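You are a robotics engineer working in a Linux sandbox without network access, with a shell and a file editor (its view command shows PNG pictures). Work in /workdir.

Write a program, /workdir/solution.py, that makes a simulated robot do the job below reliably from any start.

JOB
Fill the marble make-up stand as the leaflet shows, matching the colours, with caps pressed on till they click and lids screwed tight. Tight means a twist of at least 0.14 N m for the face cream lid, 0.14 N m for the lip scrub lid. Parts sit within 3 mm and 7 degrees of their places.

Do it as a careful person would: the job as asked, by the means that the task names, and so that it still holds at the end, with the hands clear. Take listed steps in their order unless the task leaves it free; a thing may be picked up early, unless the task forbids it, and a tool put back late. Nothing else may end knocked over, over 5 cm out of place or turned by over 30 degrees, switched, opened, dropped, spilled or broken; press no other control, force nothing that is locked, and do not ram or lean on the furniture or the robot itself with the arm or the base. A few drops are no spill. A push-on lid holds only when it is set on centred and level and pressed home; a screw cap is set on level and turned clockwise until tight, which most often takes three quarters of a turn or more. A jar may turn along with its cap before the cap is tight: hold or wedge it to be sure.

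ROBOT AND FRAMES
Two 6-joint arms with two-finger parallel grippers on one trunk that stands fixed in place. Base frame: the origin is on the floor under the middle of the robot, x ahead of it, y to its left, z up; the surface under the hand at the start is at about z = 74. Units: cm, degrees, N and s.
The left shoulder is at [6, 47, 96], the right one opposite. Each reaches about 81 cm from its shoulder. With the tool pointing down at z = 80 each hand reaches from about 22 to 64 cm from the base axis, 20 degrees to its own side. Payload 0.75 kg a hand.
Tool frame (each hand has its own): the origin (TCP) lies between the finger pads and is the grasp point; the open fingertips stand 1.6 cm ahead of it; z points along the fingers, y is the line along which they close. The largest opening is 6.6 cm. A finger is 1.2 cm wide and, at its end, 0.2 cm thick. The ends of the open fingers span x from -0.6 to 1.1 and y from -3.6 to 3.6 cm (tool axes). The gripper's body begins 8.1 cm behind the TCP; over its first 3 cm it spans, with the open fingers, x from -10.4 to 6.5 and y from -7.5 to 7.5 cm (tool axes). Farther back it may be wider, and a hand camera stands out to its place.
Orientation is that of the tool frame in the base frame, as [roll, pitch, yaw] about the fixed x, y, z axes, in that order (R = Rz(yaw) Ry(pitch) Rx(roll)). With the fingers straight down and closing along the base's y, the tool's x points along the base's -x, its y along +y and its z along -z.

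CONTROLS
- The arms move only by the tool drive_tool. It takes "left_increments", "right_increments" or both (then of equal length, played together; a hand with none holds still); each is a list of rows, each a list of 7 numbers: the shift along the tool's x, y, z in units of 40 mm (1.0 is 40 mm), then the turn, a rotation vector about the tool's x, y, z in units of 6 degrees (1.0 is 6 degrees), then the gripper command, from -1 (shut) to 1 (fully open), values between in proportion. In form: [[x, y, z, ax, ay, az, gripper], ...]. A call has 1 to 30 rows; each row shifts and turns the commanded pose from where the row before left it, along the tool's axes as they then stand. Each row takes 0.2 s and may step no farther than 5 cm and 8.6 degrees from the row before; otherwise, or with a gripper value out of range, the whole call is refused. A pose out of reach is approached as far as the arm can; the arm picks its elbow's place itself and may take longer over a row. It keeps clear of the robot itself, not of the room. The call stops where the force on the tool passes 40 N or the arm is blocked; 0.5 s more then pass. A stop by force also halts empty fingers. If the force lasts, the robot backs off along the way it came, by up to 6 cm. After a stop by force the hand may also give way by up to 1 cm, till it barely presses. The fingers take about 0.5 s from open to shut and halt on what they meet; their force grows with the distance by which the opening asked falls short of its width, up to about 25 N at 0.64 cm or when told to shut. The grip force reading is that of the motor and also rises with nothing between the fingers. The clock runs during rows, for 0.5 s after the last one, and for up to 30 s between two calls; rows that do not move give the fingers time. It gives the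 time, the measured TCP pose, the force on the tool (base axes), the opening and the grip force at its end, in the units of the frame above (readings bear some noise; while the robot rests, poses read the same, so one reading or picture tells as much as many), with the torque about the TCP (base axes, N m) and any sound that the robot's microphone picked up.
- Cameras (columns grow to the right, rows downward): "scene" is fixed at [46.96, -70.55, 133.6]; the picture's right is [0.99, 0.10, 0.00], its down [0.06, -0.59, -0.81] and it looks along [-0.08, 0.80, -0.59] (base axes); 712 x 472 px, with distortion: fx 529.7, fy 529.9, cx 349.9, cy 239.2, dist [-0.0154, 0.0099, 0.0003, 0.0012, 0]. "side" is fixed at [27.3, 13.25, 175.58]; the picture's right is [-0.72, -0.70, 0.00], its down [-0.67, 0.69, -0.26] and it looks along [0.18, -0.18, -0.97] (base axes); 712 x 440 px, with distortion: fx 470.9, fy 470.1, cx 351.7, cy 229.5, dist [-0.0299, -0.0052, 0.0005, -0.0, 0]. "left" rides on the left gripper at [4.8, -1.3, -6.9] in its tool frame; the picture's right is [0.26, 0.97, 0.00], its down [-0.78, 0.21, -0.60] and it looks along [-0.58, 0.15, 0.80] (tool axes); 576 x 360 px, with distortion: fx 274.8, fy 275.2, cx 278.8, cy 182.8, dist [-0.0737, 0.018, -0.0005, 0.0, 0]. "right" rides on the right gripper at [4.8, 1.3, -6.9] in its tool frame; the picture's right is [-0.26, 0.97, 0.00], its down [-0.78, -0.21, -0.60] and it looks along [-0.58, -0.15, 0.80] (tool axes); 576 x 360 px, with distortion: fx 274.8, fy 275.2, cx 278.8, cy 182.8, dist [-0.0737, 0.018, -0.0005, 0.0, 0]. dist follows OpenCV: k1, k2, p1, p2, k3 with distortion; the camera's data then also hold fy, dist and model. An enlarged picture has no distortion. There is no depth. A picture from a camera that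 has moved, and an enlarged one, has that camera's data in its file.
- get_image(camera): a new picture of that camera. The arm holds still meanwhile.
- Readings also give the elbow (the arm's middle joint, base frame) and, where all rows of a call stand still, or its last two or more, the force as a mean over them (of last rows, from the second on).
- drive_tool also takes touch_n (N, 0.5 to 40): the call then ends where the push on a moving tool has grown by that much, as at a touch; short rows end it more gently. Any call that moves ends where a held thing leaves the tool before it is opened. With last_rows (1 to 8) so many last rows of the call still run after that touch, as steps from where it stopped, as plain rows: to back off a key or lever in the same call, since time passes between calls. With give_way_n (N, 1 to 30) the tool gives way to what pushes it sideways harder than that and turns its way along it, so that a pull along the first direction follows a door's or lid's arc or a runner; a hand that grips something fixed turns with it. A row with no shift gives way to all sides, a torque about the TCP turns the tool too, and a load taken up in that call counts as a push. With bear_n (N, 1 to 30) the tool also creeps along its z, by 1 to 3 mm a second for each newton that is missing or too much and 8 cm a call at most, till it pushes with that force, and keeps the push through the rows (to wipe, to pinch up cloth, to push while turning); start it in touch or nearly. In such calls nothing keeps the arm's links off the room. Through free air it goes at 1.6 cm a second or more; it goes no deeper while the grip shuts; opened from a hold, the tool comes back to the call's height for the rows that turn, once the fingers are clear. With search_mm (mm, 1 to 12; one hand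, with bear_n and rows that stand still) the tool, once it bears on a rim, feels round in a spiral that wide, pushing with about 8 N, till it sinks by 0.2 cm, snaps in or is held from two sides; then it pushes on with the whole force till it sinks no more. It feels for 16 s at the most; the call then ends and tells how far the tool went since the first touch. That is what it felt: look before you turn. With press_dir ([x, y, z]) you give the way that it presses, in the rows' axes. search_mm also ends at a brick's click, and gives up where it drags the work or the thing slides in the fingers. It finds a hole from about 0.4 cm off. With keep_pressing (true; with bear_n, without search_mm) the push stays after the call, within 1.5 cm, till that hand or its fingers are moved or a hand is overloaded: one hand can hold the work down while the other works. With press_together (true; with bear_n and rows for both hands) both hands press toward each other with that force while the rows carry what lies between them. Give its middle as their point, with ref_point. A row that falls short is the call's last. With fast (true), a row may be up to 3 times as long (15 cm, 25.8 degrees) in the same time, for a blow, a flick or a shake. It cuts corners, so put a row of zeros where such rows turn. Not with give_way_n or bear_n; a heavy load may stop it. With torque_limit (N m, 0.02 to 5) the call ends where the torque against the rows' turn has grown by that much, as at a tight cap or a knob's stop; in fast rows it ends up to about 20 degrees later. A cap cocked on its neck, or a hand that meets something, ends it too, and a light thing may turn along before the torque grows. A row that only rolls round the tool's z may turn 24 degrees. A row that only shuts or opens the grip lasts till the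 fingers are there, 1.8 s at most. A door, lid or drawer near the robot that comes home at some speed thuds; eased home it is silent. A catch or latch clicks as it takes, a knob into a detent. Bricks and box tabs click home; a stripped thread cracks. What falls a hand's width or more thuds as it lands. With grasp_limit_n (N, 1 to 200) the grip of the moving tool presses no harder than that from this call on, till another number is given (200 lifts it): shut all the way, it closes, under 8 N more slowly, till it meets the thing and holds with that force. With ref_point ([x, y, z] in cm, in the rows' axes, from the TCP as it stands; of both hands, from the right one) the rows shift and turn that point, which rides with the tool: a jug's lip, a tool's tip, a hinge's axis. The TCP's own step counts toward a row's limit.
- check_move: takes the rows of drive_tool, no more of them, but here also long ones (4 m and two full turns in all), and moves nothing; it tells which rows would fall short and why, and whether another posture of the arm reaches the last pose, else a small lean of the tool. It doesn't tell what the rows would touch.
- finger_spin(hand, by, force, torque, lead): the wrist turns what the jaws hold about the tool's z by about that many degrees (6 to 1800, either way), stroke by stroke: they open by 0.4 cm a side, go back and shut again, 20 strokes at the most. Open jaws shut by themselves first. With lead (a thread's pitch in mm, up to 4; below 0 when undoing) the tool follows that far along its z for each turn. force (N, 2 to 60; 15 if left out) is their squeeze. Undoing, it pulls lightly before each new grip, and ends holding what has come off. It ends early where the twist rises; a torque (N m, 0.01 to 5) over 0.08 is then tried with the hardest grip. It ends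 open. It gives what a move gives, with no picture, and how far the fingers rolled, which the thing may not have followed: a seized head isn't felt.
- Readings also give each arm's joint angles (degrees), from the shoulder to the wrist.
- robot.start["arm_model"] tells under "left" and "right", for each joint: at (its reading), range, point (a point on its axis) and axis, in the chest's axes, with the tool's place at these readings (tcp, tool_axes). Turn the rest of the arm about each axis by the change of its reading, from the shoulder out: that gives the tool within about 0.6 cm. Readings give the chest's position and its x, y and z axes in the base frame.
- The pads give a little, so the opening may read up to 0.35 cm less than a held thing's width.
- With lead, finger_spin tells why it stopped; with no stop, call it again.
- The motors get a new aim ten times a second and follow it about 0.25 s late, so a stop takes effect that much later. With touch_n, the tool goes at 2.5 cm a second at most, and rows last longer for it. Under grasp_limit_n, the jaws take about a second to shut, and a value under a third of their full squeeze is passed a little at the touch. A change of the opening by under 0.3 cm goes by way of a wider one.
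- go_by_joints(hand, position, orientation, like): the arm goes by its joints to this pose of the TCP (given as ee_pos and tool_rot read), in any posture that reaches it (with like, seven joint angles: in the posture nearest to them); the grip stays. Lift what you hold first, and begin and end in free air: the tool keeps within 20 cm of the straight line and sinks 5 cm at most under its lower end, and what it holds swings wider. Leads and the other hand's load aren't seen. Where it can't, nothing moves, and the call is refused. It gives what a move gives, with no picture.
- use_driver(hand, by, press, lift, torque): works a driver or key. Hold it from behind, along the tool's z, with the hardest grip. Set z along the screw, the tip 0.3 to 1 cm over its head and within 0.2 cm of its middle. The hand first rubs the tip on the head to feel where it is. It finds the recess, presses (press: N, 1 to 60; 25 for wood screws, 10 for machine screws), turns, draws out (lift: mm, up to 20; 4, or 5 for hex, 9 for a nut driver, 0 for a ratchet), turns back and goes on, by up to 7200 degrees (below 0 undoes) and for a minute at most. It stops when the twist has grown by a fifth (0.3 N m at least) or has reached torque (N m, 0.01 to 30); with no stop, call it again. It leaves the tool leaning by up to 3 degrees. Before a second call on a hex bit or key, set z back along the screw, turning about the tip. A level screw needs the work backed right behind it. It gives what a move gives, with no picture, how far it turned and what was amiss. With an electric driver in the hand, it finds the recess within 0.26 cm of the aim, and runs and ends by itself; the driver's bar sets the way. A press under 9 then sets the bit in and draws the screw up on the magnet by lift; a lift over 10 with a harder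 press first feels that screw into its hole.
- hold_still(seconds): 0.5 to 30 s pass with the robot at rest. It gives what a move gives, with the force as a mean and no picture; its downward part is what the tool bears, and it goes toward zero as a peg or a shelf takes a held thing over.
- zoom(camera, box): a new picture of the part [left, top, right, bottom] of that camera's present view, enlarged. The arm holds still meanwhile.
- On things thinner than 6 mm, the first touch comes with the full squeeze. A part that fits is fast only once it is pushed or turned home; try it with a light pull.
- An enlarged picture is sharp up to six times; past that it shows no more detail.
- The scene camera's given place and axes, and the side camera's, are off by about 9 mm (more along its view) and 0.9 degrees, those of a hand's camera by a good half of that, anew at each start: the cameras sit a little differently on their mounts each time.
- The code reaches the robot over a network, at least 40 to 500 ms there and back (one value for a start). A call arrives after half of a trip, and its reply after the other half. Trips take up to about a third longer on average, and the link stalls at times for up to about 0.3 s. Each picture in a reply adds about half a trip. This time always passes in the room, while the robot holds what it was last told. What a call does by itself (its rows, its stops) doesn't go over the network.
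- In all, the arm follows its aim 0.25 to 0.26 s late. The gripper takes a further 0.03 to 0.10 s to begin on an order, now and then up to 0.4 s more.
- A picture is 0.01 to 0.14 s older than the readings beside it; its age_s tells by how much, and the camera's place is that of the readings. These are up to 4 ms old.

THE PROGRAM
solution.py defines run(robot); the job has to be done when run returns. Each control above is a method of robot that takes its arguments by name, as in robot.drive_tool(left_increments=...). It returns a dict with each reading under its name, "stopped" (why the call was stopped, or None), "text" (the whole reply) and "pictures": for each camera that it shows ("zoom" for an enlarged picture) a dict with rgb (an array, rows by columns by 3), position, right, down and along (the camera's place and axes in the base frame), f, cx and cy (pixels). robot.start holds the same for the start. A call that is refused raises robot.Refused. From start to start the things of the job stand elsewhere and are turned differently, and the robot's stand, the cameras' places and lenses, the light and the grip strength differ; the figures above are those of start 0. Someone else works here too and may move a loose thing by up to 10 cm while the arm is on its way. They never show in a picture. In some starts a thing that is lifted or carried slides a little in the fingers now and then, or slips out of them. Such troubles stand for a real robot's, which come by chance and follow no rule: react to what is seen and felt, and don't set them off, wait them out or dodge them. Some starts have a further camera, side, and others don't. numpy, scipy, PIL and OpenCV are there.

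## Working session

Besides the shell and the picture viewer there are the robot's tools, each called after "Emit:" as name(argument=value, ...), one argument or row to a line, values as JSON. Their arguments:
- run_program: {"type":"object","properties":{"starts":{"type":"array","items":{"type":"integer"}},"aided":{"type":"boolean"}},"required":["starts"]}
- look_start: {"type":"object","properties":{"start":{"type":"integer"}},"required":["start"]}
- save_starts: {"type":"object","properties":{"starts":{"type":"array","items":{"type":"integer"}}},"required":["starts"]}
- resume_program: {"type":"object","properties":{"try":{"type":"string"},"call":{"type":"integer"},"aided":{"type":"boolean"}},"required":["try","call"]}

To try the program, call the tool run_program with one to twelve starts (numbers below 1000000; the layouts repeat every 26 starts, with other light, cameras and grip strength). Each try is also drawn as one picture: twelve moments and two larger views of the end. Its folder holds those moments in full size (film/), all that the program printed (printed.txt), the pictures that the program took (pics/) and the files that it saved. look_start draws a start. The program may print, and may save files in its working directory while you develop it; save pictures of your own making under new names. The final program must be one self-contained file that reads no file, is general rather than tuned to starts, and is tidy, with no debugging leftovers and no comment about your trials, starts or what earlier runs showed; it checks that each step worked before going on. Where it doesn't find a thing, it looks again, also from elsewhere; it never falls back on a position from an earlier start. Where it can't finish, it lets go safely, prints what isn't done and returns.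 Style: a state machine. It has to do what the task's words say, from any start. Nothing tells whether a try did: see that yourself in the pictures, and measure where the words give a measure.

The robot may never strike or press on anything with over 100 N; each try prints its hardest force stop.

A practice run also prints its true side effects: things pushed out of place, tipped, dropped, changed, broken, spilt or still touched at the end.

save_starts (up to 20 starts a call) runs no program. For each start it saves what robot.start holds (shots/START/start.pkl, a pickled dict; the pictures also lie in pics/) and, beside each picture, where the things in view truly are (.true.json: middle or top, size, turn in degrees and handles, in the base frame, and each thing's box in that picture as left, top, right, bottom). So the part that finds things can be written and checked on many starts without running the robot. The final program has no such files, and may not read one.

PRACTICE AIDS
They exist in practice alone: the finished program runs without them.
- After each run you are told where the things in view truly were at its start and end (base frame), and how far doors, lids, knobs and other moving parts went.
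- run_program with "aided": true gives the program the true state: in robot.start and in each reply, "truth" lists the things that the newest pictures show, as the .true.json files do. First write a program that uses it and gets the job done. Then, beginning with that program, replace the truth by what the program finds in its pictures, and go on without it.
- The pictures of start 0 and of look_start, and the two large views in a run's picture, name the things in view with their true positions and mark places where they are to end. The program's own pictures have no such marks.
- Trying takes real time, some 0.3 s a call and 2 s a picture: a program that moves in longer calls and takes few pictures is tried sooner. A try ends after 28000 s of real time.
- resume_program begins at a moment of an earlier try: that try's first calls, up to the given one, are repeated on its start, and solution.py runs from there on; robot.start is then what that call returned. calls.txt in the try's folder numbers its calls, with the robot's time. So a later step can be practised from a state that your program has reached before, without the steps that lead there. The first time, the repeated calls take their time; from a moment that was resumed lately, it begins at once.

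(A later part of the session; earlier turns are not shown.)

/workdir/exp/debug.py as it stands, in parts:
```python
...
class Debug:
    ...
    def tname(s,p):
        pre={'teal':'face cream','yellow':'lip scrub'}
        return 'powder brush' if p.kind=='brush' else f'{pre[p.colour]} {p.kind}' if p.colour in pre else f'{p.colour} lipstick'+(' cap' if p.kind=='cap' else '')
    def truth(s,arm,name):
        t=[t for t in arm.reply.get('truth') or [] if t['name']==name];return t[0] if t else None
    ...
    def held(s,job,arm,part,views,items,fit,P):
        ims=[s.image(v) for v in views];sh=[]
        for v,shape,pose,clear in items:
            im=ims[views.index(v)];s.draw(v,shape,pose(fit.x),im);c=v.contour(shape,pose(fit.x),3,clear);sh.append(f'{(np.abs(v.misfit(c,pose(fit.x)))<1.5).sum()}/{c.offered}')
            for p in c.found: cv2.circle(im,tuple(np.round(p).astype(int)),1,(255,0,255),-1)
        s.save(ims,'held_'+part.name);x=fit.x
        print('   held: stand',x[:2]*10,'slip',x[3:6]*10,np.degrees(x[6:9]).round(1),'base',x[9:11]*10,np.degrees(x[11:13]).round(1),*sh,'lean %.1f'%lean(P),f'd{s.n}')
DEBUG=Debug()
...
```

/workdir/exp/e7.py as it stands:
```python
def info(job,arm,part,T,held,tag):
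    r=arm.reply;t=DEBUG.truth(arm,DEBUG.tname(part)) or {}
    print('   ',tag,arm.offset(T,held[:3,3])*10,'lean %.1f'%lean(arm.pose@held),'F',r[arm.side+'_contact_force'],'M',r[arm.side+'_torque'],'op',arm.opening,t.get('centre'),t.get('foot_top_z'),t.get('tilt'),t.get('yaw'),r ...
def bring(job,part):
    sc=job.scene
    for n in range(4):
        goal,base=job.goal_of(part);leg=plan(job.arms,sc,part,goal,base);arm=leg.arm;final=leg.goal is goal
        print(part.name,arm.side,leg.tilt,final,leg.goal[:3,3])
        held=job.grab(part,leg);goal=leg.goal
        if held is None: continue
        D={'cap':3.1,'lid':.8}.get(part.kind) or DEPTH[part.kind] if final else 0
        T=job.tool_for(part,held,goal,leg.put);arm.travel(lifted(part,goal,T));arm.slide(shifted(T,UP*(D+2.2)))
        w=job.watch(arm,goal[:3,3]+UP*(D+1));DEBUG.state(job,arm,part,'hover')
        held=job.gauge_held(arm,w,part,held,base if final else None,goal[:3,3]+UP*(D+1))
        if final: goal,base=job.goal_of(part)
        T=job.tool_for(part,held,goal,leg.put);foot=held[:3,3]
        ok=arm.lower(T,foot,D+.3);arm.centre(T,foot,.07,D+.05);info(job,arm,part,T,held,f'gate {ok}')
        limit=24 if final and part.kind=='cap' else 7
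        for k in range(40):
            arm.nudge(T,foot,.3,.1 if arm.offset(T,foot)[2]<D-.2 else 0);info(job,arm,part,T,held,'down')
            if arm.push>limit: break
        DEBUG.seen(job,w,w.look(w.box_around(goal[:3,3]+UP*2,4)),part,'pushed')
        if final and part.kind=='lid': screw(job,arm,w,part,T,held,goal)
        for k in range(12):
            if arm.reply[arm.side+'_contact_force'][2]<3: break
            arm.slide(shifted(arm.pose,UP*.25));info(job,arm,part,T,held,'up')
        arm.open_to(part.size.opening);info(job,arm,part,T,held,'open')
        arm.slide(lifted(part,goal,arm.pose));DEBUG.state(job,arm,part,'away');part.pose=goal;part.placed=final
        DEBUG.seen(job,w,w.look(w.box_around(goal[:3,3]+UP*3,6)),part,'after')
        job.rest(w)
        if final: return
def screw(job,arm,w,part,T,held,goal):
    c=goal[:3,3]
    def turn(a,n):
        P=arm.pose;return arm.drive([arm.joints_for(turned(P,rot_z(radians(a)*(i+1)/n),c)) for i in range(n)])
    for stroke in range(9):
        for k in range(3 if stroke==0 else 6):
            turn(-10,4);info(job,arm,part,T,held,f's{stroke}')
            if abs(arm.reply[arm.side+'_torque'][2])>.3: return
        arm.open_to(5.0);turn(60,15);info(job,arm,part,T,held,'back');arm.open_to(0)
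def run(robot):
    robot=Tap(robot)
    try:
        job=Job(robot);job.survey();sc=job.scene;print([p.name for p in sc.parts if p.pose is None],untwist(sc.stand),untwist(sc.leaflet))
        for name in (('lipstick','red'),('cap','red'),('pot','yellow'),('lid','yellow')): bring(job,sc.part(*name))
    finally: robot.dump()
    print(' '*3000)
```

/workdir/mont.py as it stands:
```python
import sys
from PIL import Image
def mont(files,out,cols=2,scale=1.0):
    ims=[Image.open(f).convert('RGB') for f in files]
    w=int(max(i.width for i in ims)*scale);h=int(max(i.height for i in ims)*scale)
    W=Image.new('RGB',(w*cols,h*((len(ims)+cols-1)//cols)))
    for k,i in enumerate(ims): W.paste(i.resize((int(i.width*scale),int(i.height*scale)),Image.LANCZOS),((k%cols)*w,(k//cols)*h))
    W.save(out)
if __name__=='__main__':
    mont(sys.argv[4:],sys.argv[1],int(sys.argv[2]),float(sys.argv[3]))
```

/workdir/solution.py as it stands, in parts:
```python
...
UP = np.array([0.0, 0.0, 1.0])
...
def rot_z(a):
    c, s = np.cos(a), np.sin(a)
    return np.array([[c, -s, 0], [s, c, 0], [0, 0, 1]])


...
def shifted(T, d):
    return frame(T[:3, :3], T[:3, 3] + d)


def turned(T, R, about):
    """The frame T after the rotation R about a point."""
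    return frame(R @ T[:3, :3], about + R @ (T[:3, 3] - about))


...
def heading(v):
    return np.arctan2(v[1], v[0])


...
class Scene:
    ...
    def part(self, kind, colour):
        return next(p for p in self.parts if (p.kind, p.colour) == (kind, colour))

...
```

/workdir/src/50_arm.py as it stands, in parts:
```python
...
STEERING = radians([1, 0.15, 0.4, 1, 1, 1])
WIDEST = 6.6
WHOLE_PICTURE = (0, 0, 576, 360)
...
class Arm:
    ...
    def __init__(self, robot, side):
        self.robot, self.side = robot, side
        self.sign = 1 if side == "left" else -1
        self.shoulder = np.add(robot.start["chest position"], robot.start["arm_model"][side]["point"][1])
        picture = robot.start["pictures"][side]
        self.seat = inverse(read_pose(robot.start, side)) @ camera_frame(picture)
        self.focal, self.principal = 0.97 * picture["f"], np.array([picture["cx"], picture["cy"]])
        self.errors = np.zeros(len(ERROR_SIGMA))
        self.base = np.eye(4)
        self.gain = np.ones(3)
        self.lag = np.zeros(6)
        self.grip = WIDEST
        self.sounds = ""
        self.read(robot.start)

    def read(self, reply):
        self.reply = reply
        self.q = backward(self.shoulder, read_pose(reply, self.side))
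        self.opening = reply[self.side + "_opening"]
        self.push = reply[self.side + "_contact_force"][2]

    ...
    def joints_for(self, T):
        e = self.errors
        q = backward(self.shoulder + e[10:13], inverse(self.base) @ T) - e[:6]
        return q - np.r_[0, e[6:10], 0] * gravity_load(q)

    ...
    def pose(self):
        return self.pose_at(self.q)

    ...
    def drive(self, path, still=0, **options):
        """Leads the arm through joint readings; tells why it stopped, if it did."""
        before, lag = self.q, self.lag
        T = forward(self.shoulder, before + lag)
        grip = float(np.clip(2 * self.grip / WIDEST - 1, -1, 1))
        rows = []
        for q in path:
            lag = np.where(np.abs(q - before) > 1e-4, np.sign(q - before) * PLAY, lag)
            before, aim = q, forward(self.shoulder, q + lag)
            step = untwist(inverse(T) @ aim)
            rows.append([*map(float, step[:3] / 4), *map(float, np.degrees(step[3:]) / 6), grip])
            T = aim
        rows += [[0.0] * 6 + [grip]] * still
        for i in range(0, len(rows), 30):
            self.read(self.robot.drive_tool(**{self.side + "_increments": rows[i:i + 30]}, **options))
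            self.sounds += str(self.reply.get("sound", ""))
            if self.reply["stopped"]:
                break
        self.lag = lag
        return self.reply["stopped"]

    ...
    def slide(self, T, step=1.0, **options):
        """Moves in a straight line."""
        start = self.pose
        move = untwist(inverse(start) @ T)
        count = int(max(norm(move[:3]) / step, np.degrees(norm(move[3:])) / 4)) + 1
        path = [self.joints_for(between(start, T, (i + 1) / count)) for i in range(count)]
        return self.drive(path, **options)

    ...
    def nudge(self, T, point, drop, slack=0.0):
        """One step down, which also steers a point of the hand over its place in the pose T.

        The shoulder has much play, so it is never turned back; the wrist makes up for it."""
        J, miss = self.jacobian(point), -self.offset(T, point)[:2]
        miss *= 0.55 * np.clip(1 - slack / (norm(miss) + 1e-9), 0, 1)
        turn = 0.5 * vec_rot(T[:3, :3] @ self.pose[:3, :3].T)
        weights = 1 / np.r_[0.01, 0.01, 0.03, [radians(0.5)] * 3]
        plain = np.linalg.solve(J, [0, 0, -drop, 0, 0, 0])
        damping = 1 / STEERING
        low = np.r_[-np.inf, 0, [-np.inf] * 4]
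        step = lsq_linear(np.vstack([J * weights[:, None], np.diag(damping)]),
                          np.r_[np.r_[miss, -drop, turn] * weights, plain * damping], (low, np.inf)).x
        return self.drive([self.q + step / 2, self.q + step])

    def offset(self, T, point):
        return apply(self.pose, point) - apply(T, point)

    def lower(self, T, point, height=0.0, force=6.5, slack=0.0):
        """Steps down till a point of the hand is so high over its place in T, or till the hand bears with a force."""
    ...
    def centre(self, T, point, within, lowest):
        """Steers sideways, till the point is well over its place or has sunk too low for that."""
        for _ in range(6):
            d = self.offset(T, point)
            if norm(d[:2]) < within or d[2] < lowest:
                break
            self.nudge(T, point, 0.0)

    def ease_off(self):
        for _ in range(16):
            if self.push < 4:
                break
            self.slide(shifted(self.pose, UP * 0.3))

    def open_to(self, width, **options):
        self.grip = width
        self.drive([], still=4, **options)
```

```bash
cd /workdir && grep -v '^ *$' runs/013_start1/printed.txt | grep -v -e lifted -e hover -e shut -e after -e pushed| sed 's/  */ /g' | cut -c1-170
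```

```text
[] [53.7 6.55 74. -0. -0. -1.67] [68. 15. 74. -0. -0. -1.62]
red lipstick left 10 True [58.68 16.1 75.5 ]
 close 0.7899052448384203 [ 0.06 0.02 -0.04] d1
 settled True [-2.61 1.5 -2.16]
 held: stand [-0.4 0.29] slip [-0.68 -0.06 -0.82] [-0.2 -0.1 0. ] base [0. 0.] [0. 0.] 209/209 162/162 49/50 68/70 lean 0.6 d2
 gate True [ 0.22 0.03 17.65] lean 0.0 F [7.2, -4.6, 1.5] M [0.03, 0.13, 0.12] op 1.3 [58.5, 15.9, 80.4] [77.2, 83.6] 0 -74.0 
 down [ 0.29 -0.11 17.55] lean 0.1 F [-4.6, 2.7, 2.3] M [0.02, 0.16, 0.14] op 1.3 [58.5, 15.9, 80.4] [77.2, 83.5] 0 -74.0 
 down [-0.97 0.73 13.63] lean 0.5 F [-15.9, 10.1, 1.1] M [-0.05, -0.06, 0.1] op 1.3 [58.4, 16.0, 80.0] [76.8, 83.1] 0 -74.0 
 down [-0.5 0.3 11.24] lean 0.4 F [-14.5, 7.7, 0.3] M [-0.02, 0.0, 0.08] op 1.3 [58.4, 16.0, 79.8] [76.6, 82.9] 0 -74.0 
 down [-0.69 0.15 8.14] lean 0.5 F [-11.1, 6.9, 2.0] M [0.02, 0.13, 0.09] op 1.3 [58.4, 15.9, 79.4] [76.3, 82.6] 0 -74.0 
 down [-0.02 -0.09 5.74] lean 0.4 F [-6.4, 3.8, 3.2] M [0.08, 0.11, 0.07] op 1.3 [58.5, 15.9, 79.2] [76.0, 82.3] 0 -74.0 
 down [-0.48 -0. 2.03] lean 0.6 F [-10.4, 6.3, 1.9] M [0.03, 0.12, 0.03] op 1.3 [58.4, 15.9, 78.8] [75.7, 82.0] 0 -74.0 
 down [-0.01 -0.34 0.14] lean 0.5 F [-12.4, 7.2, 3.0] M [0.04, 0.08, 0.1] op 1.3 [58.5, 15.9, 78.7] [75.5, 81.8] 0 -74.0 
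 down [ 0.36 -0.67 0.14] lean 0.4 F [-12.6, 7.0, 5.6] M [0.08, 0.22, 0.04] op 1.3 [58.5, 15.9, 78.6] [75.5, 81.8] 0 -74.0 
 down [ 0.64 -0.71 0.04] lean 0.3 F [-3.9, 2.3, 10.0] M [0.14, 0.39, 0.1] op 1.3 [58.5, 15.9, 78.6] [75.5, 81.8] 0 -74.0 
 up [ 0.79 -0.71 0.05] lean 0.2 F [11.5, -6.5, 2.3] M [0.09, 0.23, -0.06] op 1.3 [58.5, 15.9, 78.6] [75.5, 81.8] 0 -74.0 
 open [ 3.18 -1.24 -0.53] lean 0.7 F [15.3, -8.0, -1.6] M [0.15, 0.05, -0.06] op 2.98 [58.5, 15.9, 78.7] [75.5, 81.8] 0 -74.0 
 away t 276.6 op 2.98 gf 0.1 F [1.1, 0.5, -4.9] true c=[58.5, 15.9, 78.7] z=[75.5, 81.8] tilt=0 yaw=-74.0 uv=[-9.98 4.08] S=[53.4, 6.4],-96.0 
red cap right 15 False [37.5 0. 74. ]
 close 0.9228989152347538 [ 0.1 0.01 -0.09] d5
 settled True [0.45 0.08 0.61]
 held: stand [ 0.17 -0.04] slip [-0.61 0.08 -0.27] [ 0. -1.2 -0.1] base [0. 0.] [0. 0.] 75/92 54/54 52/52 57/57 lean 1.6 d6
 gate True [-0.58 -0.15 3.38] lean 0.2 F [-5.6, -8.1, 1.6] M [0.08, -0.02, 0.06] op 1.86 [37.1, -0.1, 76.2] [74.3, 78.2] 0 -73.0 
 down [-0.29 0.16 1.37] lean 0.3 F [-4.3, -4.6, 2.2] M [-0.12, 0.12, 0.04] op 1.86 [37.1, 0.0, 76.1] [74.1, 78.0] 0 -73.0 
 down [ 0.44 0.74 -0.05] lean 0.5 F [-5.5, -8.2, 6.1] M [-0.11, 0.08, 0.03] op 1.86 [37.2, 0.0, 75.9] [74.0, 77.8] 0 -73.0 
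 down [ 1.31 1.86 -0.28] lean 0.8 F [-7.1, -9.6, 8.6] M [-0.12, 0.04, -0.1] op 1.86 [37.2, 0.1, 75.9] [74.0, 77.8] 0 -73.0 
 up [ 1.34 1.96 -0.22] lean 0.7 F [-2.7, -3.1, -1.1] M [0.06, -0.08, -0.02] op 1.86 [37.3, 0.2, 75.9] [74.0, 77.8] 0 -72.0 
 open [2.44 2.85 0.33] lean 1.0 F [3.1, 5.9, -3.4] M [-0.09, 0.13, 0.04] op 3.44 [37.3, 0.2, 75.9] [74.0, 77.8] 0 -72.0 
 away t 350.9 op 3.44 gf 0.0 F [-0.5, 0.1, -5.0] true c=[37.3, 0.2, 75.9] z=[74.0, 77.8] tilt=0 yaw=-72.0 uv=[ 7.85 -15.36] S=[53.4, 6.4],-96.0 
red cap left 20 True [58.69 16.13 78.7 ]
 close 0.9474269547248213 [0.14 0.32 0.02] d9
 settled True [-0.56 0.97 -0.83]
 held: stand [ 0.08 -0.12] slip [ 0.33 0.02 -0.79] [0.2 0.3 0.1] base [0.03 1.08] [0.1 0.2] 116/116 63/63 51/51 31/52 44/44 51/87 lean 0.4 d10
 gate True [ 0.26 -0.43 33.49] lean 0.1 F [-2.1, 1.8, 2.4] M [0.04, -0.07, -0.02] op 1.85 [58.5, 15.8, 84.0] [82.1, 85.9] 0 -39.0 
 down [ 1.42 1.07 33.09] lean 0.5 F [2.9, -0.4, 3.9] M [0.04, 0.14, -0.07] op 1.85 [58.7, 16.0, 83.9] [82.0, 85.8] 1 -39.0 
 down [ 0.41 0.77 30.2 ] lean 0.5 F [1.2, 0.0, 4.6] M [0.05, 0.18, -0.11] op 1.85 [58.6, 16.0, 83.6] [81.7, 85.5] 1 -39.0 
 down [-1.4 -0.43 25.9 ] lean 0.3 F [-0.6, 0.9, 2.9] M [0.12, 0.05, -0.01] op 1.85 [58.4, 15.8, 83.2] [81.3, 85.1] 0 -38.0 
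 down [-1.21 -0.83 23.5 ] lean 0.3 F [-1.4, 1.1, 2.7] M [0.14, 0.09, 0.01] op 1.85 [58.4, 15.8, 83.0] [81.1, 84.9] 0 -38.0 
 down [ 0.06 -0.59 21.31] lean 0.2 F [2.1, -0.5, 2.8] M [0.01, 0.16, 0.06] op 1.85 [58.6, 15.8, 82.7] [80.8, 84.7] 1 -39.0 
 down [ 0.56 -0.98 18.71] lean 0.2 F [2.0, -1.8, 3.9] M [0.04, 0.17, 0.05] op 1.85 [58.6, 15.8, 82.5] [80.6, 84.4] 1 -39.0 
 down [ 0.11 -0.5 14.92] lean 0.3 F [1.7, -1.3, 3.6] M [0.06, 0.14, 0.05] op 1.85 [58.5, 15.8, 82.1] [80.2, 84.0] 1 -39.0 
 down [-0.15 -0.27 11.22] lean 0.3 F [0.9, -0.2, 3.9] M [0.04, 0.16, 0.02] op 1.85 [58.5, 15.8, 81.7] [79.8, 83.6] 1 -39.0 
 down [-0.61 0.07 7.02] lean 0.3 F [-0.9, 1.0, 2.5] M [0.01, 0.13, 0.03] op 1.85 [58.5, 15.9, 81.3] [79.4, 83.2] 0 -39.0 
 down [-1.12 -0.8 3.82] lean 0.3 F [-1.6, 1.0, 3.7] M [0.16, 0.09, 0.0] op 1.85 [58.5, 15.8, 81.0] [79.1, 82.9] 0 -39.0 
 down [-0.87 -1.02 1.83] lean 0.2 F [2.8, -1.3, 3.0] M [0.13, 0.1, 0.03] op 1.85 [58.5, 15.8, 80.8] [78.9, 82.7] 0 -39.0 
 down [-0.52 -1.15 1.33] lean 0.1 F [-0.7, 0.5, 4.2] M [0.1, 0.16, 0.06] op 1.85 [58.5, 15.8, 80.7] [78.8, 82.7] 0 -39.0 
 down [ 0.16 -1.34 0.93] lean 0.1 F [-3.4, 1.9, 6.5] M [0.16, 0.25, 0.05] op 1.85 [58.5, 15.8, 80.7] [78.8, 82.6] 1 -39.0 
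 down [ 0.78 -1.25 0.84] lean 0.3 F [-0.1, -0.5, 10.3] M [0.18, 0.39, 0.01] op 1.85 [58.6, 15.8, 80.7] [78.8, 82.6] 1 -39.0 
 down [ 1.75 -1.43 -0.16] lean 0.4 F [-3.9, 3.2, 11.6] M [0.21, 0.42, 0.02] op 1.85 [58.7, 15.8, 80.6] [78.7, 82.6] 2 -39.0 
 down [ 2.6 -1.62 0.05] lean 0.7 F [-4.4, 2.4, 12.5] M [0.12, 0.31, -0.09] op 1.85 [58.7, 15.7, 80.6] [78.7, 82.6] 3 -39.0 
 down [ 3.11 -1.77 -0.04] lean 0.9 F [-0.7, 1.7, 13.6] M [0.2, 0.39, -0.03] op 1.85 [58.8, 15.7, 80.6] [78.7, 82.6] 4 -39.0 
 down [ 3.46 -2. -0.44] lean 1.0 F [3.2, -1.1, 14.9] M [0.19, 0.37, 0.02] op 1.85 [58.8, 15.7, 80.6] [78.6, 82.6] 4 -39.0 
 down [ 3.43 -2.06 -0.44] lean 1.1 F [-6.7, 3.1, 15.4] M [0.14, 0.12, 0.06] op 1.85 [58.8, 15.7, 80.6] [78.6, 82.6] 4 -40.0 
 down [ 3.48 -2.03 -0.44] lean 1.0 F [-9.1, 5.5, 16.7] M [0.02, -0.07, -0.12] op 1.85 [58.8, 15.7, 80.6] [78.6, 82.6] 4 -40.0 
 down [ 3.51 -2. -0.44] lean 1.1 F [2.3, -3.0, 18.5] M [0.15, 0.22, -0.01] op 1.85 [58.8, 15.7, 80.6] [78.6, 82.6] 4 -40.0 
 down [ 3.48 -1.95 -0.44] lean 1.0 F [-7.6, 4.2, 19.3] M [-0.06, -0.11, -0.03] op 1.85 [58.8, 15.7, 80.6] [78.6, 82.6] 4 -40.0 
 down [ 3.48 -1.95 -0.54] lean 1.0 F [-6.8, 4.0, 20.6] M [-0.21, -0.07, -0.1] op 1.85 [58.8, 15.7, 80.6] [78.6, 82.6] 4 -40.0 
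 down [ 3.48 -1.81 -0.54] lean 0.9 F [-4.8, 2.1, 22.4] M [0.1, 0.1, -0.02] op 1.85 [58.8, 15.7, 80.6] [78.6, 82.6] 4 -39.0 
 down [ 3.58 -1.81 -0.54] lean 0.9 F [-5.7, 5.1, 23.3] M [-0.09, -0.01, -0.05] op 1.85 [58.8, 15.7, 80.6] [78.6, 82.6] 4 -40.0 
 down [ 3.58 -1.81 -0.54] lean 0.9 F [-11.2, 8.2, 23.0] M [-0.19, -0.27, -0.06] op 1.85 [58.8, 15.7, 80.6] [78.6, 82.6] 4 -40.0 
 down [ 3.61 -1.77 -0.64] lean 0.9 F [4.1, -0.8, 28.1] M [0.08, 0.22, -0.07] op 1.85 [58.8, 15.7, 80.6] [78.6, 82.6] 4 -40.0 
 up [ 3. -1.41 -0.55] lean 0.7 F [-0.5, 0.1, 16.3] M [-0.12, -0.43, 0.02] op 1.85 [58.7, 15.8, 80.6] [78.6, 82.6] 4 -40.0 
 up [ 2.28 -0.9 -0.36] lean 0.5 F [0.4, -0.3, 14.9] M [-0.15, -0.48, 0.0] op 1.85 [58.7, 15.8, 80.6] [78.6, 82.6] 3 -40.0 
 up [ 0.77 -0.5 -0.77] lean 0.1 F [2.2, -0.1, 13.5] M [-0.14, -0.41, 0.03] op 1.85 [58.6, 15.8, 80.6] [78.7, 82.5] 2 -40.0 
 up [ 0.67 -0.4 -0.66] lean 0.1 F [7.3, -5.3, 11.0] M [-0.29, -0.32, 0.12] op 1.84 [58.6, 15.9, 80.6] [78.7, 82.5] 2 -40.0 
 up [-0.39 0.08 -0.77] lean 0.2 F [3.2, -1.2, 10.8] M [-0.27, -0.38, 0.08] op 1.85 [58.5, 15.9, 80.6] [78.7, 82.5] 1 -40.0 
 up [-1.22 0.81 -0.98] lean 0.5 F [1.5, -1.3, 9.1] M [-0.27, -0.4, 0.05] op 1.85 [58.4, 15.9, 80.6] [78.7, 82.5] 0 -40.0 
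 up [-1.93 1.16 -0.78] lean 0.7 F [0.4, -0.1, 7.0] M [-0.27, -0.41, 0.08] op 1.85 [58.4, 16.0, 80.6] [78.7, 82.5] 1 -40.0 
 up [-2.28 1.28 -0.78] lean 0.8 F [6.2, -3.6, 6.2] M [-0.29, -0.39, 0.1] op 1.85 [58.3, 16.0, 80.6] [78.7, 82.5] 1 -40.0 
 up [-3.74 2.02 -0.39] lean 1.3 F [0.3, 0.1, 5.9] M [-0.22, -0.41, 0.06] op 1.85 [58.2, 16.0, 80.6] [78.7, 82.6] 3 -40.0 
 up [-4.74 2.47 -0.59] lean 1.5 F [6.4, -3.8, 2.8] M [-0.22, -0.43, 0.08] op 1.85 [58.2, 16.1, 80.6] [78.7, 82.6] 4 -41.0 
 open [-10.69 6.16 -4.88] lean 3.0 F [2.7, -0.4, 1.3] M [0.01, -0.11, -0.01] op 3.45 [58.5, 15.9, 80.6] [78.7, 82.5] 0 -40.0 
 away t 450.7 op 3.45 gf 0.0 F [0.8, 0.2, -4.8] true c=[58.5, 15.9, 80.6] z=[78.7, 82.5] tilt=0 yaw=-40.0 uv=[-9.97 3.98] S=[53.5, 6.4],-96.0 
yellow pot left 5 False [34.5 3. 74. ]
 close 0.9160474821725918 [-0.05 0.02 0.07] d13
 settled True [-0.26 0.03 -1.64]
 held: stand [0.43 0.78] slip [-0.19 -0.3 0.9 ] [ 0.1 0.5 -0.1] base [0. 0.] [0. 0.] 25/26 47/51 164/169 105/105 lean 0.5 d14
 gate True [ 0.59 -0. 2.06] lean 0.2 F [-0.8, 2.0, 1.9] M [-0.06, -0.08, -0.08] op 4.15 [34.3, 2.8, 76.0] [74.1, 77.9] 0 180.0 
 down [ 0.59 -0.4 0.65] lean 0.2 F [2.4, -0.5, 4.8] M [0.21, 0.12, -0.12] op 4.15 [34.3, 2.8, 75.9] [74.0, 77.7] 0 180.0 
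 down [ 0.59 -0.5 0.55] lean 0.2 F [-5.1, 8.4, 7.8] M [0.12, 0.0, -0.08] op 4.15 [34.3, 2.8, 75.9] [74.0, 77.7] 0 180.0 
 up [ 0.59 -0.5 0.65] lean 0.2 F [1.3, -0.1, -2.3] M [-0.03, 0.05, -0.07] op 4.15 [34.3, 2.8, 75.9] [74.0, 77.7] 0 180.0 
 open [ 0.49 -0.76 0.85] lean 0.2 F [-0.2, -0.5, -2.7] M [-0.07, -0.05, -0.05] op 5.6 [34.3, 2.8, 75.8] [74.0, 77.7] 0 180.0 
 away t 517.3 op 5.6 gf 0.0 F [-0.1, -0.1, -5.0] true c=[34.3, 2.8, 75.8] z=[74.0, 77.7] tilt=0 yaw=180.0 uv=[ 5.59 -18.72] S=[53.5, 6.4],-96.0 
yellow pot right 20 True [49.76 -0.57 75.8 ]
 close 0.8893771398093696 [ 0.15 -0.16 0.08] d17
 settled True [-0.57 0.85 1.49]
 held: stand [-0.69 -0.72] slip [-0.15 0.21 1.51] [ 0.5 -0.3 0.1] base [0. 0.] [0. 0.] 173/187 233/233 145/175 110/120 lean 0.8 d18
 gate True [-1.8 -1.41 11.47] lean 0.1 F [-14.4, -13.7, 1.7] M [0.13, -0.06, 0.04] op 4.11 [49.2, -0.8, 78.9] [77.0, 80.7] 0 174.0 
 down [ 1.91 0.95 10.37] lean 0.8 F [4.3, 4.1, 1.1] M [-0.06, 0.15, 0.06] op 4.11 [49.6, -0.5, 78.8] [76.9, 80.7] 1 174.0 
 down [2.05 0.55 9.33] lean 0.8 F [11.1, 8.8, 4.6] M [-0.05, 0.31, 0.21] op 4.11 [49.6, -0.6, 78.7] [76.8, 80.6] 1 174.0 
 down [2.15 0.34 9.12] lean 0.8 F [8.3, 5.9, 6.3] M [-0.13, 0.42, 0.22] op 4.11 [49.6, -0.6, 78.7] [76.8, 80.6] 1 174.0 
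 down [2.09 0.1 8.87] lean 0.5 F [0.2, -1.3, 7.3] M [-0.2, 0.26, 0.05] op 4.11 [49.6, -0.7, 78.6] [76.8, 80.5] 1 174.0 
 up [1.93 0.03 8.99] lean 0.4 F [8.7, 6.3, -0.9] M [-0.09, -0.07, -0.07] op 4.11 [49.6, -0.7, 78.6] [76.8, 80.5] 1 174.0 
 open [0.28 2.01 9.44] lean 0.6 F [7.0, 6.3, -1.1] M [-0.15, 0.04, -0.05] op 5.64 [49.5, -0.7, 77.6] [75.8, 79.5] 0 174.0 
 away t 588.8 op 5.64 gf 0.1 F [0.3, 0.0, -6.0] true c=[49.5, -0.7, 77.6] z=[75.8, 79.5] tilt=0 yaw=174.0 uv=[ 7.48 -3.24] S=[53.5, 6.4],-96.0 
yellow lid right 15 True [49.79 -0.55 78.7 ]
 close 0.9716767244395486 [ 0.03 -0.09 -0. ] d21
 settled True [0.56 0.26 1. ]
 held: stand [ 0.16 -0.21] slip [ 0.14 -0.24 -0.33] [-0.7 0.7 -0.1] base [-0.36 0.94] [ 0.1 -0. ] 171/172 170/171 72/81 71/107 55/60 91/165 lean 0.5 d22
 gate True [-0.56 0.17 9. ] lean 0.5 F [-10.5, -10.0, 1.1] M [-0.01, -0.04, -0.09] op 3.76 [49.5, -0.6, 80.4] [79.6, 81.2] 1 -67.0 
 down [0.97 0.21 7.36] lean 0.2 F [1.4, 2.0, 2.4] M [-0.14, 0.09, -0.08] op 3.76 [49.6, -0.6, 80.2] [79.4, 81.0] 1 -67.0 
 down [1.15 0.46 7.17] lean 0.3 F [-0.8, -1.5, 2.9] M [-0.07, 0.12, 0.07] op 3.76 [49.6, -0.6, 80.2] [79.4, 81.0] 1 -67.0 
 down [1.54 0.96 6.13] lean 0.1 F [3.5, 3.1, 5.8] M [-0.19, 0.24, 0.04] op 3.76 [49.6, -0.6, 80.1] [79.3, 80.9] 1 -67.0 
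 down [1.23 1.19 4.74] lean 0.3 F [2.9, 3.1, 6.2] M [-0.16, 0.24, -0.05] op 3.76 [49.6, -0.5, 80.0] [79.0, 81.0] 4 -66.0 
 down [1.37 1. 2.64] lean 0.3 F [7.5, 9.1, 7.6] M [-0.1, 0.13, 0.05] op 3.76 [49.6, -0.6, 79.8] [79.0, 80.7] 2 -65.0 
 s0 [1. 0.46 2.38] lean 0.4 F [-12.1, -14.9, 6.2] M [0.18, 0.04, 0.15] op 3.73 [49.6, -0.6, 79.8] [79.0, 80.6] 2 -75.0 
 s0 [0.86 0.38 2.31] lean 0.3 F [-10.9, -14.0, 5.4] M [0.11, -0.04, 0.13] op 3.73 [49.6, -0.6, 79.8] [79.0, 80.6] 1 -84.0 
 s0 [0.79 0.14 1.9 ] lean 0.2 F [-11.5, -15.0, 5.8] M [0.2, 0.07, 0.13] op 3.73 [49.6, -0.7, 79.7] [79.0, 80.5] 1 -94.0 
 back [-0.48 -3.26 -5.71] lean 1.0 F [-15.0, -14.1, 2.3] M [0.02, -0.07, -0.1] op 5.02 [49.5, -0.8, 79.7] [79.0, 80.5] 0 -93.0 
 s1 [-0.38 -2.39 -4.83] lean 0.9 F [14.8, 15.8, -2.8] M [-0.08, 0.22, 0.09] op 3.7 [49.5, -0.7, 79.7] [79.0, 80.5] 0 -102.0 
 s1 [-0.9 -2.61 -4.85] lean 0.9 F [9.2, 8.9, -1.7] M [-0.06, 0.19, 0.13] op 3.7 [49.5, -0.7, 79.7] [79.0, 80.5] 1 -113.0 
 s1 [-1.32 -2.47 -4.96] lean 0.9 F [-12.8, -16.3, 2.0] M [0.13, 0.01, 0.14] op 3.7 [49.5, -0.7, 79.7] [79.0, 80.5] 1 -122.0 
 s1 [-1.78 -1.78 -4.94] lean 0.8 F [-8.8, -11.9, 1.8] M [0.16, -0.04, 0.17] op 3.7 [49.5, -0.7, 79.7] [79.0, 80.5] 1 -132.0 
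 s1 [-1.97 -1.38 -5.08] lean 0.8 F [-12.9, -16.9, 2.8] M [0.12, 0.05, 0.21] op 3.7 [49.5, -0.7, 79.7] [78.9, 80.5] 1 -142.0 
 s1 [-2.24 -0.73 -5.15] lean 0.9 F [-6.4, -8.6, 3.7] M [0.1, 0.06, 0.24] op 3.7 [49.5, -0.7, 79.7] [78.9, 80.5] 1 -152.0 
 back [-1.31 -3.16 -5.89] lean 0.6 F [-15.0, -13.5, 1.4] M [0.01, -0.12, -0.1] op 4.97 [49.5, -0.7, 79.7] [78.9, 80.4] 0 -150.0 
 s2 [-0.4 -3.01 -5.2 ] lean 0.5 F [12.7, 13.0, -1.9] M [-0.06, 0.19, 0.09] op 3.65 [49.5, -0.7, 79.7] [78.9, 80.5] 1 -160.0 
 s2 [-1.1 -2.65 -4.95] lean 0.6 F [10.0, 10.0, -1.0] M [0.04, 0.15, 0.14] op 3.65 [49.5, -0.7, 79.7] [78.9, 80.5] 0 -170.0 
 s2 [-1.94 -2.61 -5.39] lean 0.8 F [-8.7, -12.0, 2.4] M [0.02, 0.1, 0.12] op 3.65 [49.5, -0.7, 79.7] [78.9, 80.4] 0 180.0 
 s2 [-2.31 -2.26 -5.47] lean 0.6 F [-12.4, -15.7, 1.9] M [0.15, -0.01, 0.27] op 3.65 [49.5, -0.7, 79.7] [78.9, 80.4] 0 170.0 
 s2 [-2.74 -1.85 -5.23] lean 0.5 F [-10.5, -14.1, 1.5] M [0.14, 0.05, 0.34] op 3.65 [49.5, -0.7, 79.7] [78.9, 80.4] 0 160.0 
 open [-2.42 -0.69 -5.78] lean 0.3 F [5.2, 6.1, 1.0] M [-0.12, 0.04, 0.06] op 5.19 [49.5, -0.7, 79.6] [78.9, 80.4] 0 160.0 
 away t 685.1 op 5.19 gf 0.1 F [0.9, 0.6, -6.0] true c=[49.5, -0.8, 79.6] z=[78.9, 80.4] tilt=0 yaw=162.0 uv=[ 7.58 -3.23] S=[53.5, 6.4],-96.0 
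```

```bash
cd /workdir && cat > an32.py <<'E'
from dev import *
log,start=pickle.load(open(sys.argv[1]+'/calls.pkl','rb'))
base=set(log[5][2].keys())
for i,(n,k,r) in enumerate(log):
    ex={a:b for a,b in r.items() if a not in base and 'allow' not in a}
    L=[l for l in r['text'].split('\n') if l.split(':')[0] not in r]
    if ex or L or r['stopped']: print(i,r['time_s'],ex,L,r['stopped'])
print([t for t in log[-1][2]['truth'] if 'scrub' in t['name'] or 'red' in t['name']])
E
python3 an32.py runs/013_start1 | cut -c1-1500; python3 an32.py runs/010_start1 | cut -c1-400; python3 mont.py pics/a.png 2 0.6 runs/013_start1/d01[012]*.jpg runs/013_start1/d02[234]*.jpg
```

```text
3 17.2 {'left_mean force': [-4.16, 5.97, -2.24], 'right_mean force': [5.45, 1.29, 1.22]} [] None
4 20.1 {'left_mean force': [-1.49, 1.71, -1.28], 'right_mean force': [4.7, 1.25, 0.95]} [] None
25 115.0 {'left_mean force': [4.93, -1.32, 1.13], 'right_mean force': [-1.0, -2.43, 0.42]} [] None
26 116.8 {'left_mean force': [4.54, -1.5, 0.77], 'right_mean force': [-2.57, -4.42, -0.6]} [] None
64 237.6 {'left_mean force': [-0.76, 0.96, 1.93], 'right_mean force': [1.77, 0.73, -0.33]} [] None
65 239.2 {'left_mean force': [2.9, -0.54, 1.48], 'right_mean force': [1.82, 0.58, -0.31]} [] None
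87 274.0 {'left_mean force': [12.54, -6.96, -1.41], 'right_mean force': [-3.67, -4.52, 0.3]} [] None
106 314.8 {'left_mean force': [3.15, -0.47, 0.51], 'right_mean force': [-7.01, -3.71, 2.59]} [] None
107 316.4 {'left_mean force': [3.11, -0.32, 0.2], 'right_mean force': [-2.34, -0.92, 2.31]} [] None
126 348.0 {'left_mean force': [0.13, 0.81, 2.27], 'right_mean force': [2.22, 3.82, -2.24]} [] None
145 385.7 {'left_mean force': [0.27, -0.27, 2.38], 'right_mean force': [3.02, 0.54, 0.08]} [] None
146 387.3 {'left_mean force': [-0.72, 1.25, 2.1], 'right_mean force': [2.83, 0.31, 0.08]} [] None
175 426.9 {'heard': 'snap'} [] None
198 448.7 {'left_mean force': [2.74, -1.4, 2.2], 'right_mean force': [-1.25, -1.82, -0.08]} [] None
215 477.6 {'left_mean force': [4.8, -2.39, 0.83], 'right_mean force': [1.61, 0.46, -0.1]} [] None
216 479.2 {'left_mean force': [5.57, -2.59, 1.7], 'right_mean force': [1.59, 0.26, -0.05]} [] None
233 514.2 {'left_mean force': [0.71, 0.0, -2.23], 'right_mean force': [0.8, -3.76, 0.69]} [] None
252 553.1 {'left_mean force': [2.8, -0.41, 0.15], 'right_mean force': [-4.57, -5.91, 2.86]} [] None
253 554.7 {'left_mean force': [2.98, -0.23, 0.09], 'right_mean force': [0.5, 1.53, 2.85]} [] None
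272 586.2 {'left_mean force': [-1.43, 4.75, 1.03], 'right_mean force': [7.61, 6.92, -1.51]} [] None
287 615.6 {'left_mean force': [2.77, -0.7, -0.22], 'right_mean force': [-3.02, -1.63, 2.89]} [] None
288 617.1 {'left_mean force': [2.62, -0.66, -0.16], 'right_mean force': [-2.67, -1.1, 2.51]} [] None
312 653.9 {'left_mean force': [-2.03, 2.16, 0.74], 'right_mean force': [0.41, 0.45, 2.87]} [] None
314 659.0 {'left_mean force': [-1.69, 1.66, 0.72], 'right_mean force': [-8.48, -8.5, 1.96]} [] None
321 669.2 {'left_mean force': [-1.16, 0.77, 0.56], 'right_mean force': [-1.42, -2.18, 2.01]} [] None
323 674.4 {'left_mean force': [-0.92, 0.9, 0.73], 'right_mean force': [-11.99, -12.02, 2.56]} [] None
329 683.1 {'left_mean force': [-0.65, 0.65, 0.54], 'right_mean force': [2.58, 2.12, 1.51]} [] None
[{'name': 'red lipstick', 'centre': [58.5, 15.9, 78.6], 'size': [2.0, 2.0, 6.3], 'yaw': -76.0, 'tilt': 0, 'foot_top_z': [75.5, 81.8]}, {'name': 'lip scrub pot', 'centre': [49.5, -0.8, 77.6], 'size': [4.2, 4.2, 3.7], 'yaw': 174.0, 'tilt': 0, 'foot_top_z': [75.8, 79.5]}, {'name': 'red lipstick cap', 'centre': [58.5, 15.9, 80.6], 'size': [2.0, 2.0, 3.8], 'yaw': -40.0, 'tilt': 0, 'foot_top_z': [78.7, 82.5]}, {'name': 'lip scrub lid', 'centre': [49.5, -0.8, 79.6], 'size': [3.9, 3.9, 1.5], 'yaw': 162.0, 'tilt': 0, 'foot_top_z': [78.9, 80.4]}]
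3 17.3 {'left_mean force': [-6.6, 8.97, -4.5], 'right_mean force': [5.49, 1.33, 0.76]} [] None
4 20.1 {'left_mean force': [-1.6, 1.79, -1.39], 'right_mean force': [4.74, 1.29, 0.56]} [] None
25 116.3 {'left_mean force': [5.19, -1.24, 0.83], 'right_mean force': [0.61, -0.21, 1.21]} [] None
26 118.1 {'left_mean force': [4.71, -1.09, 0.6], 'right_mean force': [1.05, 0.36, 1.49]} [] None
62 229.6 {'left_mean force': [0.08, 0.73, 2.12], 'right_mean force': [2.51, 0.77, 0.03]} [] None
63 231.2 {'left_mean force': [0.78, 0.08, 3.33], 'right_mean force': [2.02, 0.91, -0.27]} [] None
81 261.4 {'left_mean force': [1.07, -0.69, 0.23], 'right_mean force': [-4.71, -6.52, -0.07]} [] None
98 299.7 {'left_mean force': [3.39, -1.0, 0.52], 'right_mean force': [-3.17, -1.31, 1.77]} [] None
99 301.3 {'left_mean force': [3.31, -0.99, 0.28], 'right_mean force': [-1.51, -0.67, 1.52]} [] None
111 325.2 {'left_mean force': [-0.13, 0.84, 1.72], 'right_mean force': [-0.68, -1.18, -0.11]} [] None
130 363.0 {'left_mean force': [-3.12, 4.32, 1.98], 'right_mean force': [3.18, -0.03, 0.39]} [] None
131 364.6 {'left_mean force': [-2.78, 2.81, 0.99], 'right_mean force': [2.73, 0.1, 0.46]} [] None
180 417.9 {'left_mean force': [0.73, -0.95, 0.2], 'right_mean force': [-1.45, -1.78, -0.05]} [] None
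200 449.8 {'left_mean force': [7.74, -2.52, -2.27], 'right_mean force': [2.85, 0.57, -0.07]} [] None
201 451.4 {'left_mean force': [13.35, -4.53, -0.29], 'right_mean force': [2.77, 0.69, -0.28]} [] None
213 481.8 {'left_mean force': [1.13, -1.73, -0.04], 'right_mean force': [0.68, -4.83, 0.8]} [] None
228 516.5 {'left_mean force': [3.98, -0.28, 0.27], 'right_mean force': [-5.99, -11.39, 2.79]} [] None
229 518.1 {'left_mean force': [3.79, -0.03, -0.07], 'right_mean force': [-3.78, -7.41, 2.4]} [] None
255 559.1 {'left_mean force': [-1.28, 3.97, 0.74], 'right_mean force': [0.46, 0.87, 0.77]} [] None
256 561.4 {'stops so far': '1, the hardest at 40 N', 'stopped in row 9 (right hand)': 'the force on the tool passed its limit at 40 N (the readings are from after the stop); the commanded pose is now the measured one'} [] stopped in row 9 (right hand): the force on the tool passed its limit at 40 N (the readings are from after the stop); the commanded pose is now the measured one
257 568.2 {'stops so far': '1, the hardest at 40 N'} [] None
258 569.0 {'stops so far': '1, the hardest at 40 N'} [] None
259 574.2 {'stops so far': '1, the hardest at 40 N'} [] None
260 576.4 {'stops so far': '1, the hardest at 40 N'} [] None
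261 577.7 {'stops so far': '1, the hardest at 40 N'} [] None
262 578.6 {'stops so far': '1, the hardest at 40 N'} [] None
263 579.6 {'stops so far': '1, the hardest at 40 N'} [] None
264 580.6 {'stops so far': '1, the hardest at 40 N'} [] None
265 581.6 {'stops so far': '1, the hardest at 40 N'} [] None
266 582.6 {'stops so far': '1, the hardest at 40 N'} [] None
267 583.6 {'stops so far': '1, the hardest at 40 N'} [] None
268 584.6 {'stops so far': '1, the hardest at 40 N'} [] None
269 585.5 {'stops so far': '1, the hardest at 40 N'} [] None
270 587.2 {'left_mean force': [3.13, -1.06, 0.26], 'right_mean force': [-1.39, -1.16, 2.69], 'stops so far': '1, the hardest at 40 N'} [] None
271 588.8 {'left_mean force': [2.79, -0.82, 0.19], 'right_mean force': [-5.25, -2.22, 3.37], 'stops so far': '1, the hardest at 40 N'} [] None
272 591.8 {'stops so far': '1, the hardest at 40 N'} [] None
273 595.6 {'stops so far': '1, the hardest at 40 N'} [] None
274 597.0 {'stops so far': '1, the hardest at 40 N'} [] None
275 601.5 {'stops so far': '1, the hardest at 40 N'} [] None
276 604.2 {'stops so far': '1, the hardest at 40 N'} [] None
277 605.2 {'stops so far': '1, the hardest at 40 N'} [] None
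278 606.1 {'stops so far': '1, the hardest at 40 N'} [] None
279 607.1 {'stops so far': '1, the hardest at 40 N'} [] None
280 608.1 {'stops so far': '1, the hardest at 40 N'} [] None
281 609.1 {'stops so far': '1, the hardest at 40 N'} [] None
282 609.9 {'stops so far': '1, the hardest at 40 N'} [] None
283 610.7 {'stops so far': '1, the hardest at 40 N'} [] None
284 611.5 {'stops so far': '1, the hardest at 40 N'} [] None
285 612.3 {'stops so far': '1, the hardest at 40 N'} [] None
286 613.1 {'stops so far': '1, the hardest at 40 N'} [] None
287 613.9 {'stops so far': '1, the hardest at 40 N'} [] None
288 614.6 {'stops so far': '1, the hardest at 40 N'} [] None
289 615.4 {'stops so far': '1, the hardest at 40 N'} [] None
290 616.2 {'stops so far': '1, the hardest at 40 N'} [] None
291 617.2 {'stops so far': '1, the hardest at 40 N'} [] None
292 618.0 {'stops so far': '1, the hardest at 40 N'} [] None
293 618.8 {'stops so far': '1, the hardest at 40 N'} [] None
294 619.5 {'stops so far': '1, the hardest at 40 N'} [] None
295 621.1 {'stops so far': '1, the hardest at 40 N'} [] None
296 622.6 {'stops so far': '1, the hardest at 40 N'} [] None
297 624.0 {'stops so far': '1, the hardest at 40 N'} [] None
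298 625.6 {'left_mean force': [-2.03, 1.85, 0.77], 'right_mean force': [-10.45, -13.87, 9.46], 'stops so far': '1, the hardest at 40 N'} [] None
299 629.2 {'stops so far': '1, the hardest at 40 N'} [] None
300 630.8 {'left_mean force': [-1.74, 1.36, 0.79], 'right_mean force': [-5.5, -4.86, 7.88], 'stops so far': '1, the hardest at 40 N'} [] None
301 632.2 {'stops so far': '1, the hardest at 40 N'} [] None
302 633.6 {'stops so far': '1, the hardest at 40 N'} [] None
303 634.9 {'stops so far': '1, the hardest at 40 N'} [] None
304 635.8 {'stops so far': '1, the hardest at 40 N'} [] None
305 636.7 {'stops so far': '1, the hardest at 40 N'} [] None
306 638.2 {'left_mean force': [-1.61, 1.03, 0.64], 'right_mean force': [-0.69, -1.33, -0.02], 'stops so far': '1, the hardest at 40 N'} [] None
307 640.2 {'stops so far': '1, the hardest at 40 N'} [] None
308 644.9 {'stops so far': '1, the hardest at 40 N'} [] None
[{'name': 'red lipstick', 'centre': [56.5, 14.7, 79.4], 'size': [2.0, 2.0, 6.3], 'yaw': -54.0, 'tilt': 21, 'foot_top_z': [75.9, 82.8]}, {'name': 'lip scrub pot', 'centre': [39.5, 6.0, 75.8], 'size': [4.2, 4.2, 3.7], 'yaw': 177.0, 'tilt': 0, 'foot_top_z': [74.0, 77.7]}, {'name': 'red lipstick cap', 'centre': [59.3, 13.6, 78.9], 'size': [2.0, 2.0, 3.8], 'yaw': -40.0, 'tilt': 0, 'foot_top_z': [77.0, 
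```

View /workdir/pics/a.png

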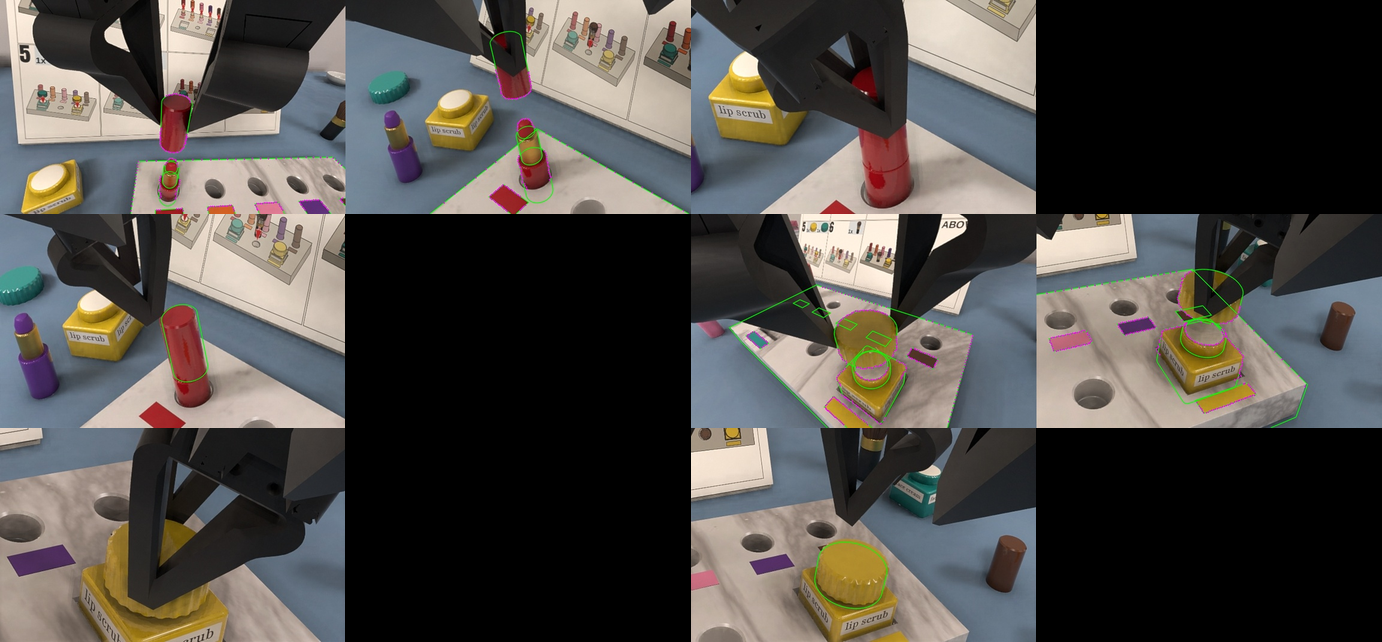

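```bash
cd /workdir && python3 - <<'E'
s=open('src/50_arm.py').read()
s=s.replace('self.reply.get("sound", "")','self.reply.get("heard", "")')
s=s.replace("""        self.lag = np.zeros(6)
""","""        self.lag, self.strain = np.zeros(6), np.zeros(6)
""")
s=s.replace("""        return self.drive([self.q + step / 2, self.q + step])
""","""        aim = self.q + step
        self.drive([aim - step / 2, aim])
        self.strain = (self.strain + aim - self.q) * (self.push > FREE_PUSH)
""")
a=s.index('    def ease_off(');b=s.index('    def open_to(')
s=s[:a]+'''    def ease_off(self):
        """Takes back what the command has run ahead of a hand that bears on something."""
        if self.strain.any():
            self.drive([self.q - share * self.strain for share in (0.3, 0.6, 0.8)])
        self.strain = np.zeros(6)

'''+s[b:]
s=s.replace("WIDEST = 6.6","FREE_PUSH = 4.5     # friction alone reads as up to this upward force\nWIDEST = 6.6")
open('src/50_arm.py','w').write(s)
s=open('exp/e7.py').read()
a=s.index("        for k in range(12):\n            if arm.reply");b=s.index("        arm.open_to(part.size.opening)")
s=s[:a]+"        arm.ease_off();info(job,arm,part,T,held,'eased')\n"+s[b:]
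a=s.index("def screw(");b=s.index("def run(")
s=s[:a]+'''def screw(job,arm,w,part,T,held,goal):
    c=goal[:3,3];foot=held[:3,3];arm.ease_off();T0=shifted(T,UP*.2);a=0
    def at(a): return turned(T0,rot_z(radians(a)),c)
    def turn(a,n):
        P=arm.pose;return arm.drive([arm.joints_for(turned(P,rot_z(radians(a)*(i+1)/n),c)) for i in range(n)],still=2)
    for stroke in range(14):
        for k in range(3 if stroke==0 else 6):
            turn(-10,3);r=arm.reply;t=DEBUG.truth(arm,DEBUG.tname(part));tw=-np.dot(r[arm.side+'_torque'],arm.pose[:3,2])
            print('    s',stroke,'tw %.2f'%tw,'M',r[arm.side+'_torque'],'F',r[arm.side+'_contact_force'],arm.offset(T,foot)*10,'az %.0f'%np.degrees(heading(arm.pose[:3,1])),t['yaw'],t['foot_top_z'],DEBUG.truth(arm,'lip scrub pot')['yaw'],DEBUG.truth(arm,'marble make-up stand')['yaw'],r.get('heard',''),r['stopped'] or '')
            if tw>1.3: return
        arm.open_to(5.0);arm.slide(shifted(at(-30),UP*1.2));arm.drive([arm.joints_for(shifted(at(b),UP*1.5)) for b in range(-25,31,5)])
        arm.lower(at(30),foot,.05);arm.centre(at(30),foot,.08,-.1);arm.open_to(0)
'''+s[b:]
s=s.replace("('lipstick','red'),('cap','red'),","")
open('exp/e7.py','w').write(s)
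E
cat src/*.py exp/debug.py exp/e7.py > solution.py
```

```text
(no output)
```

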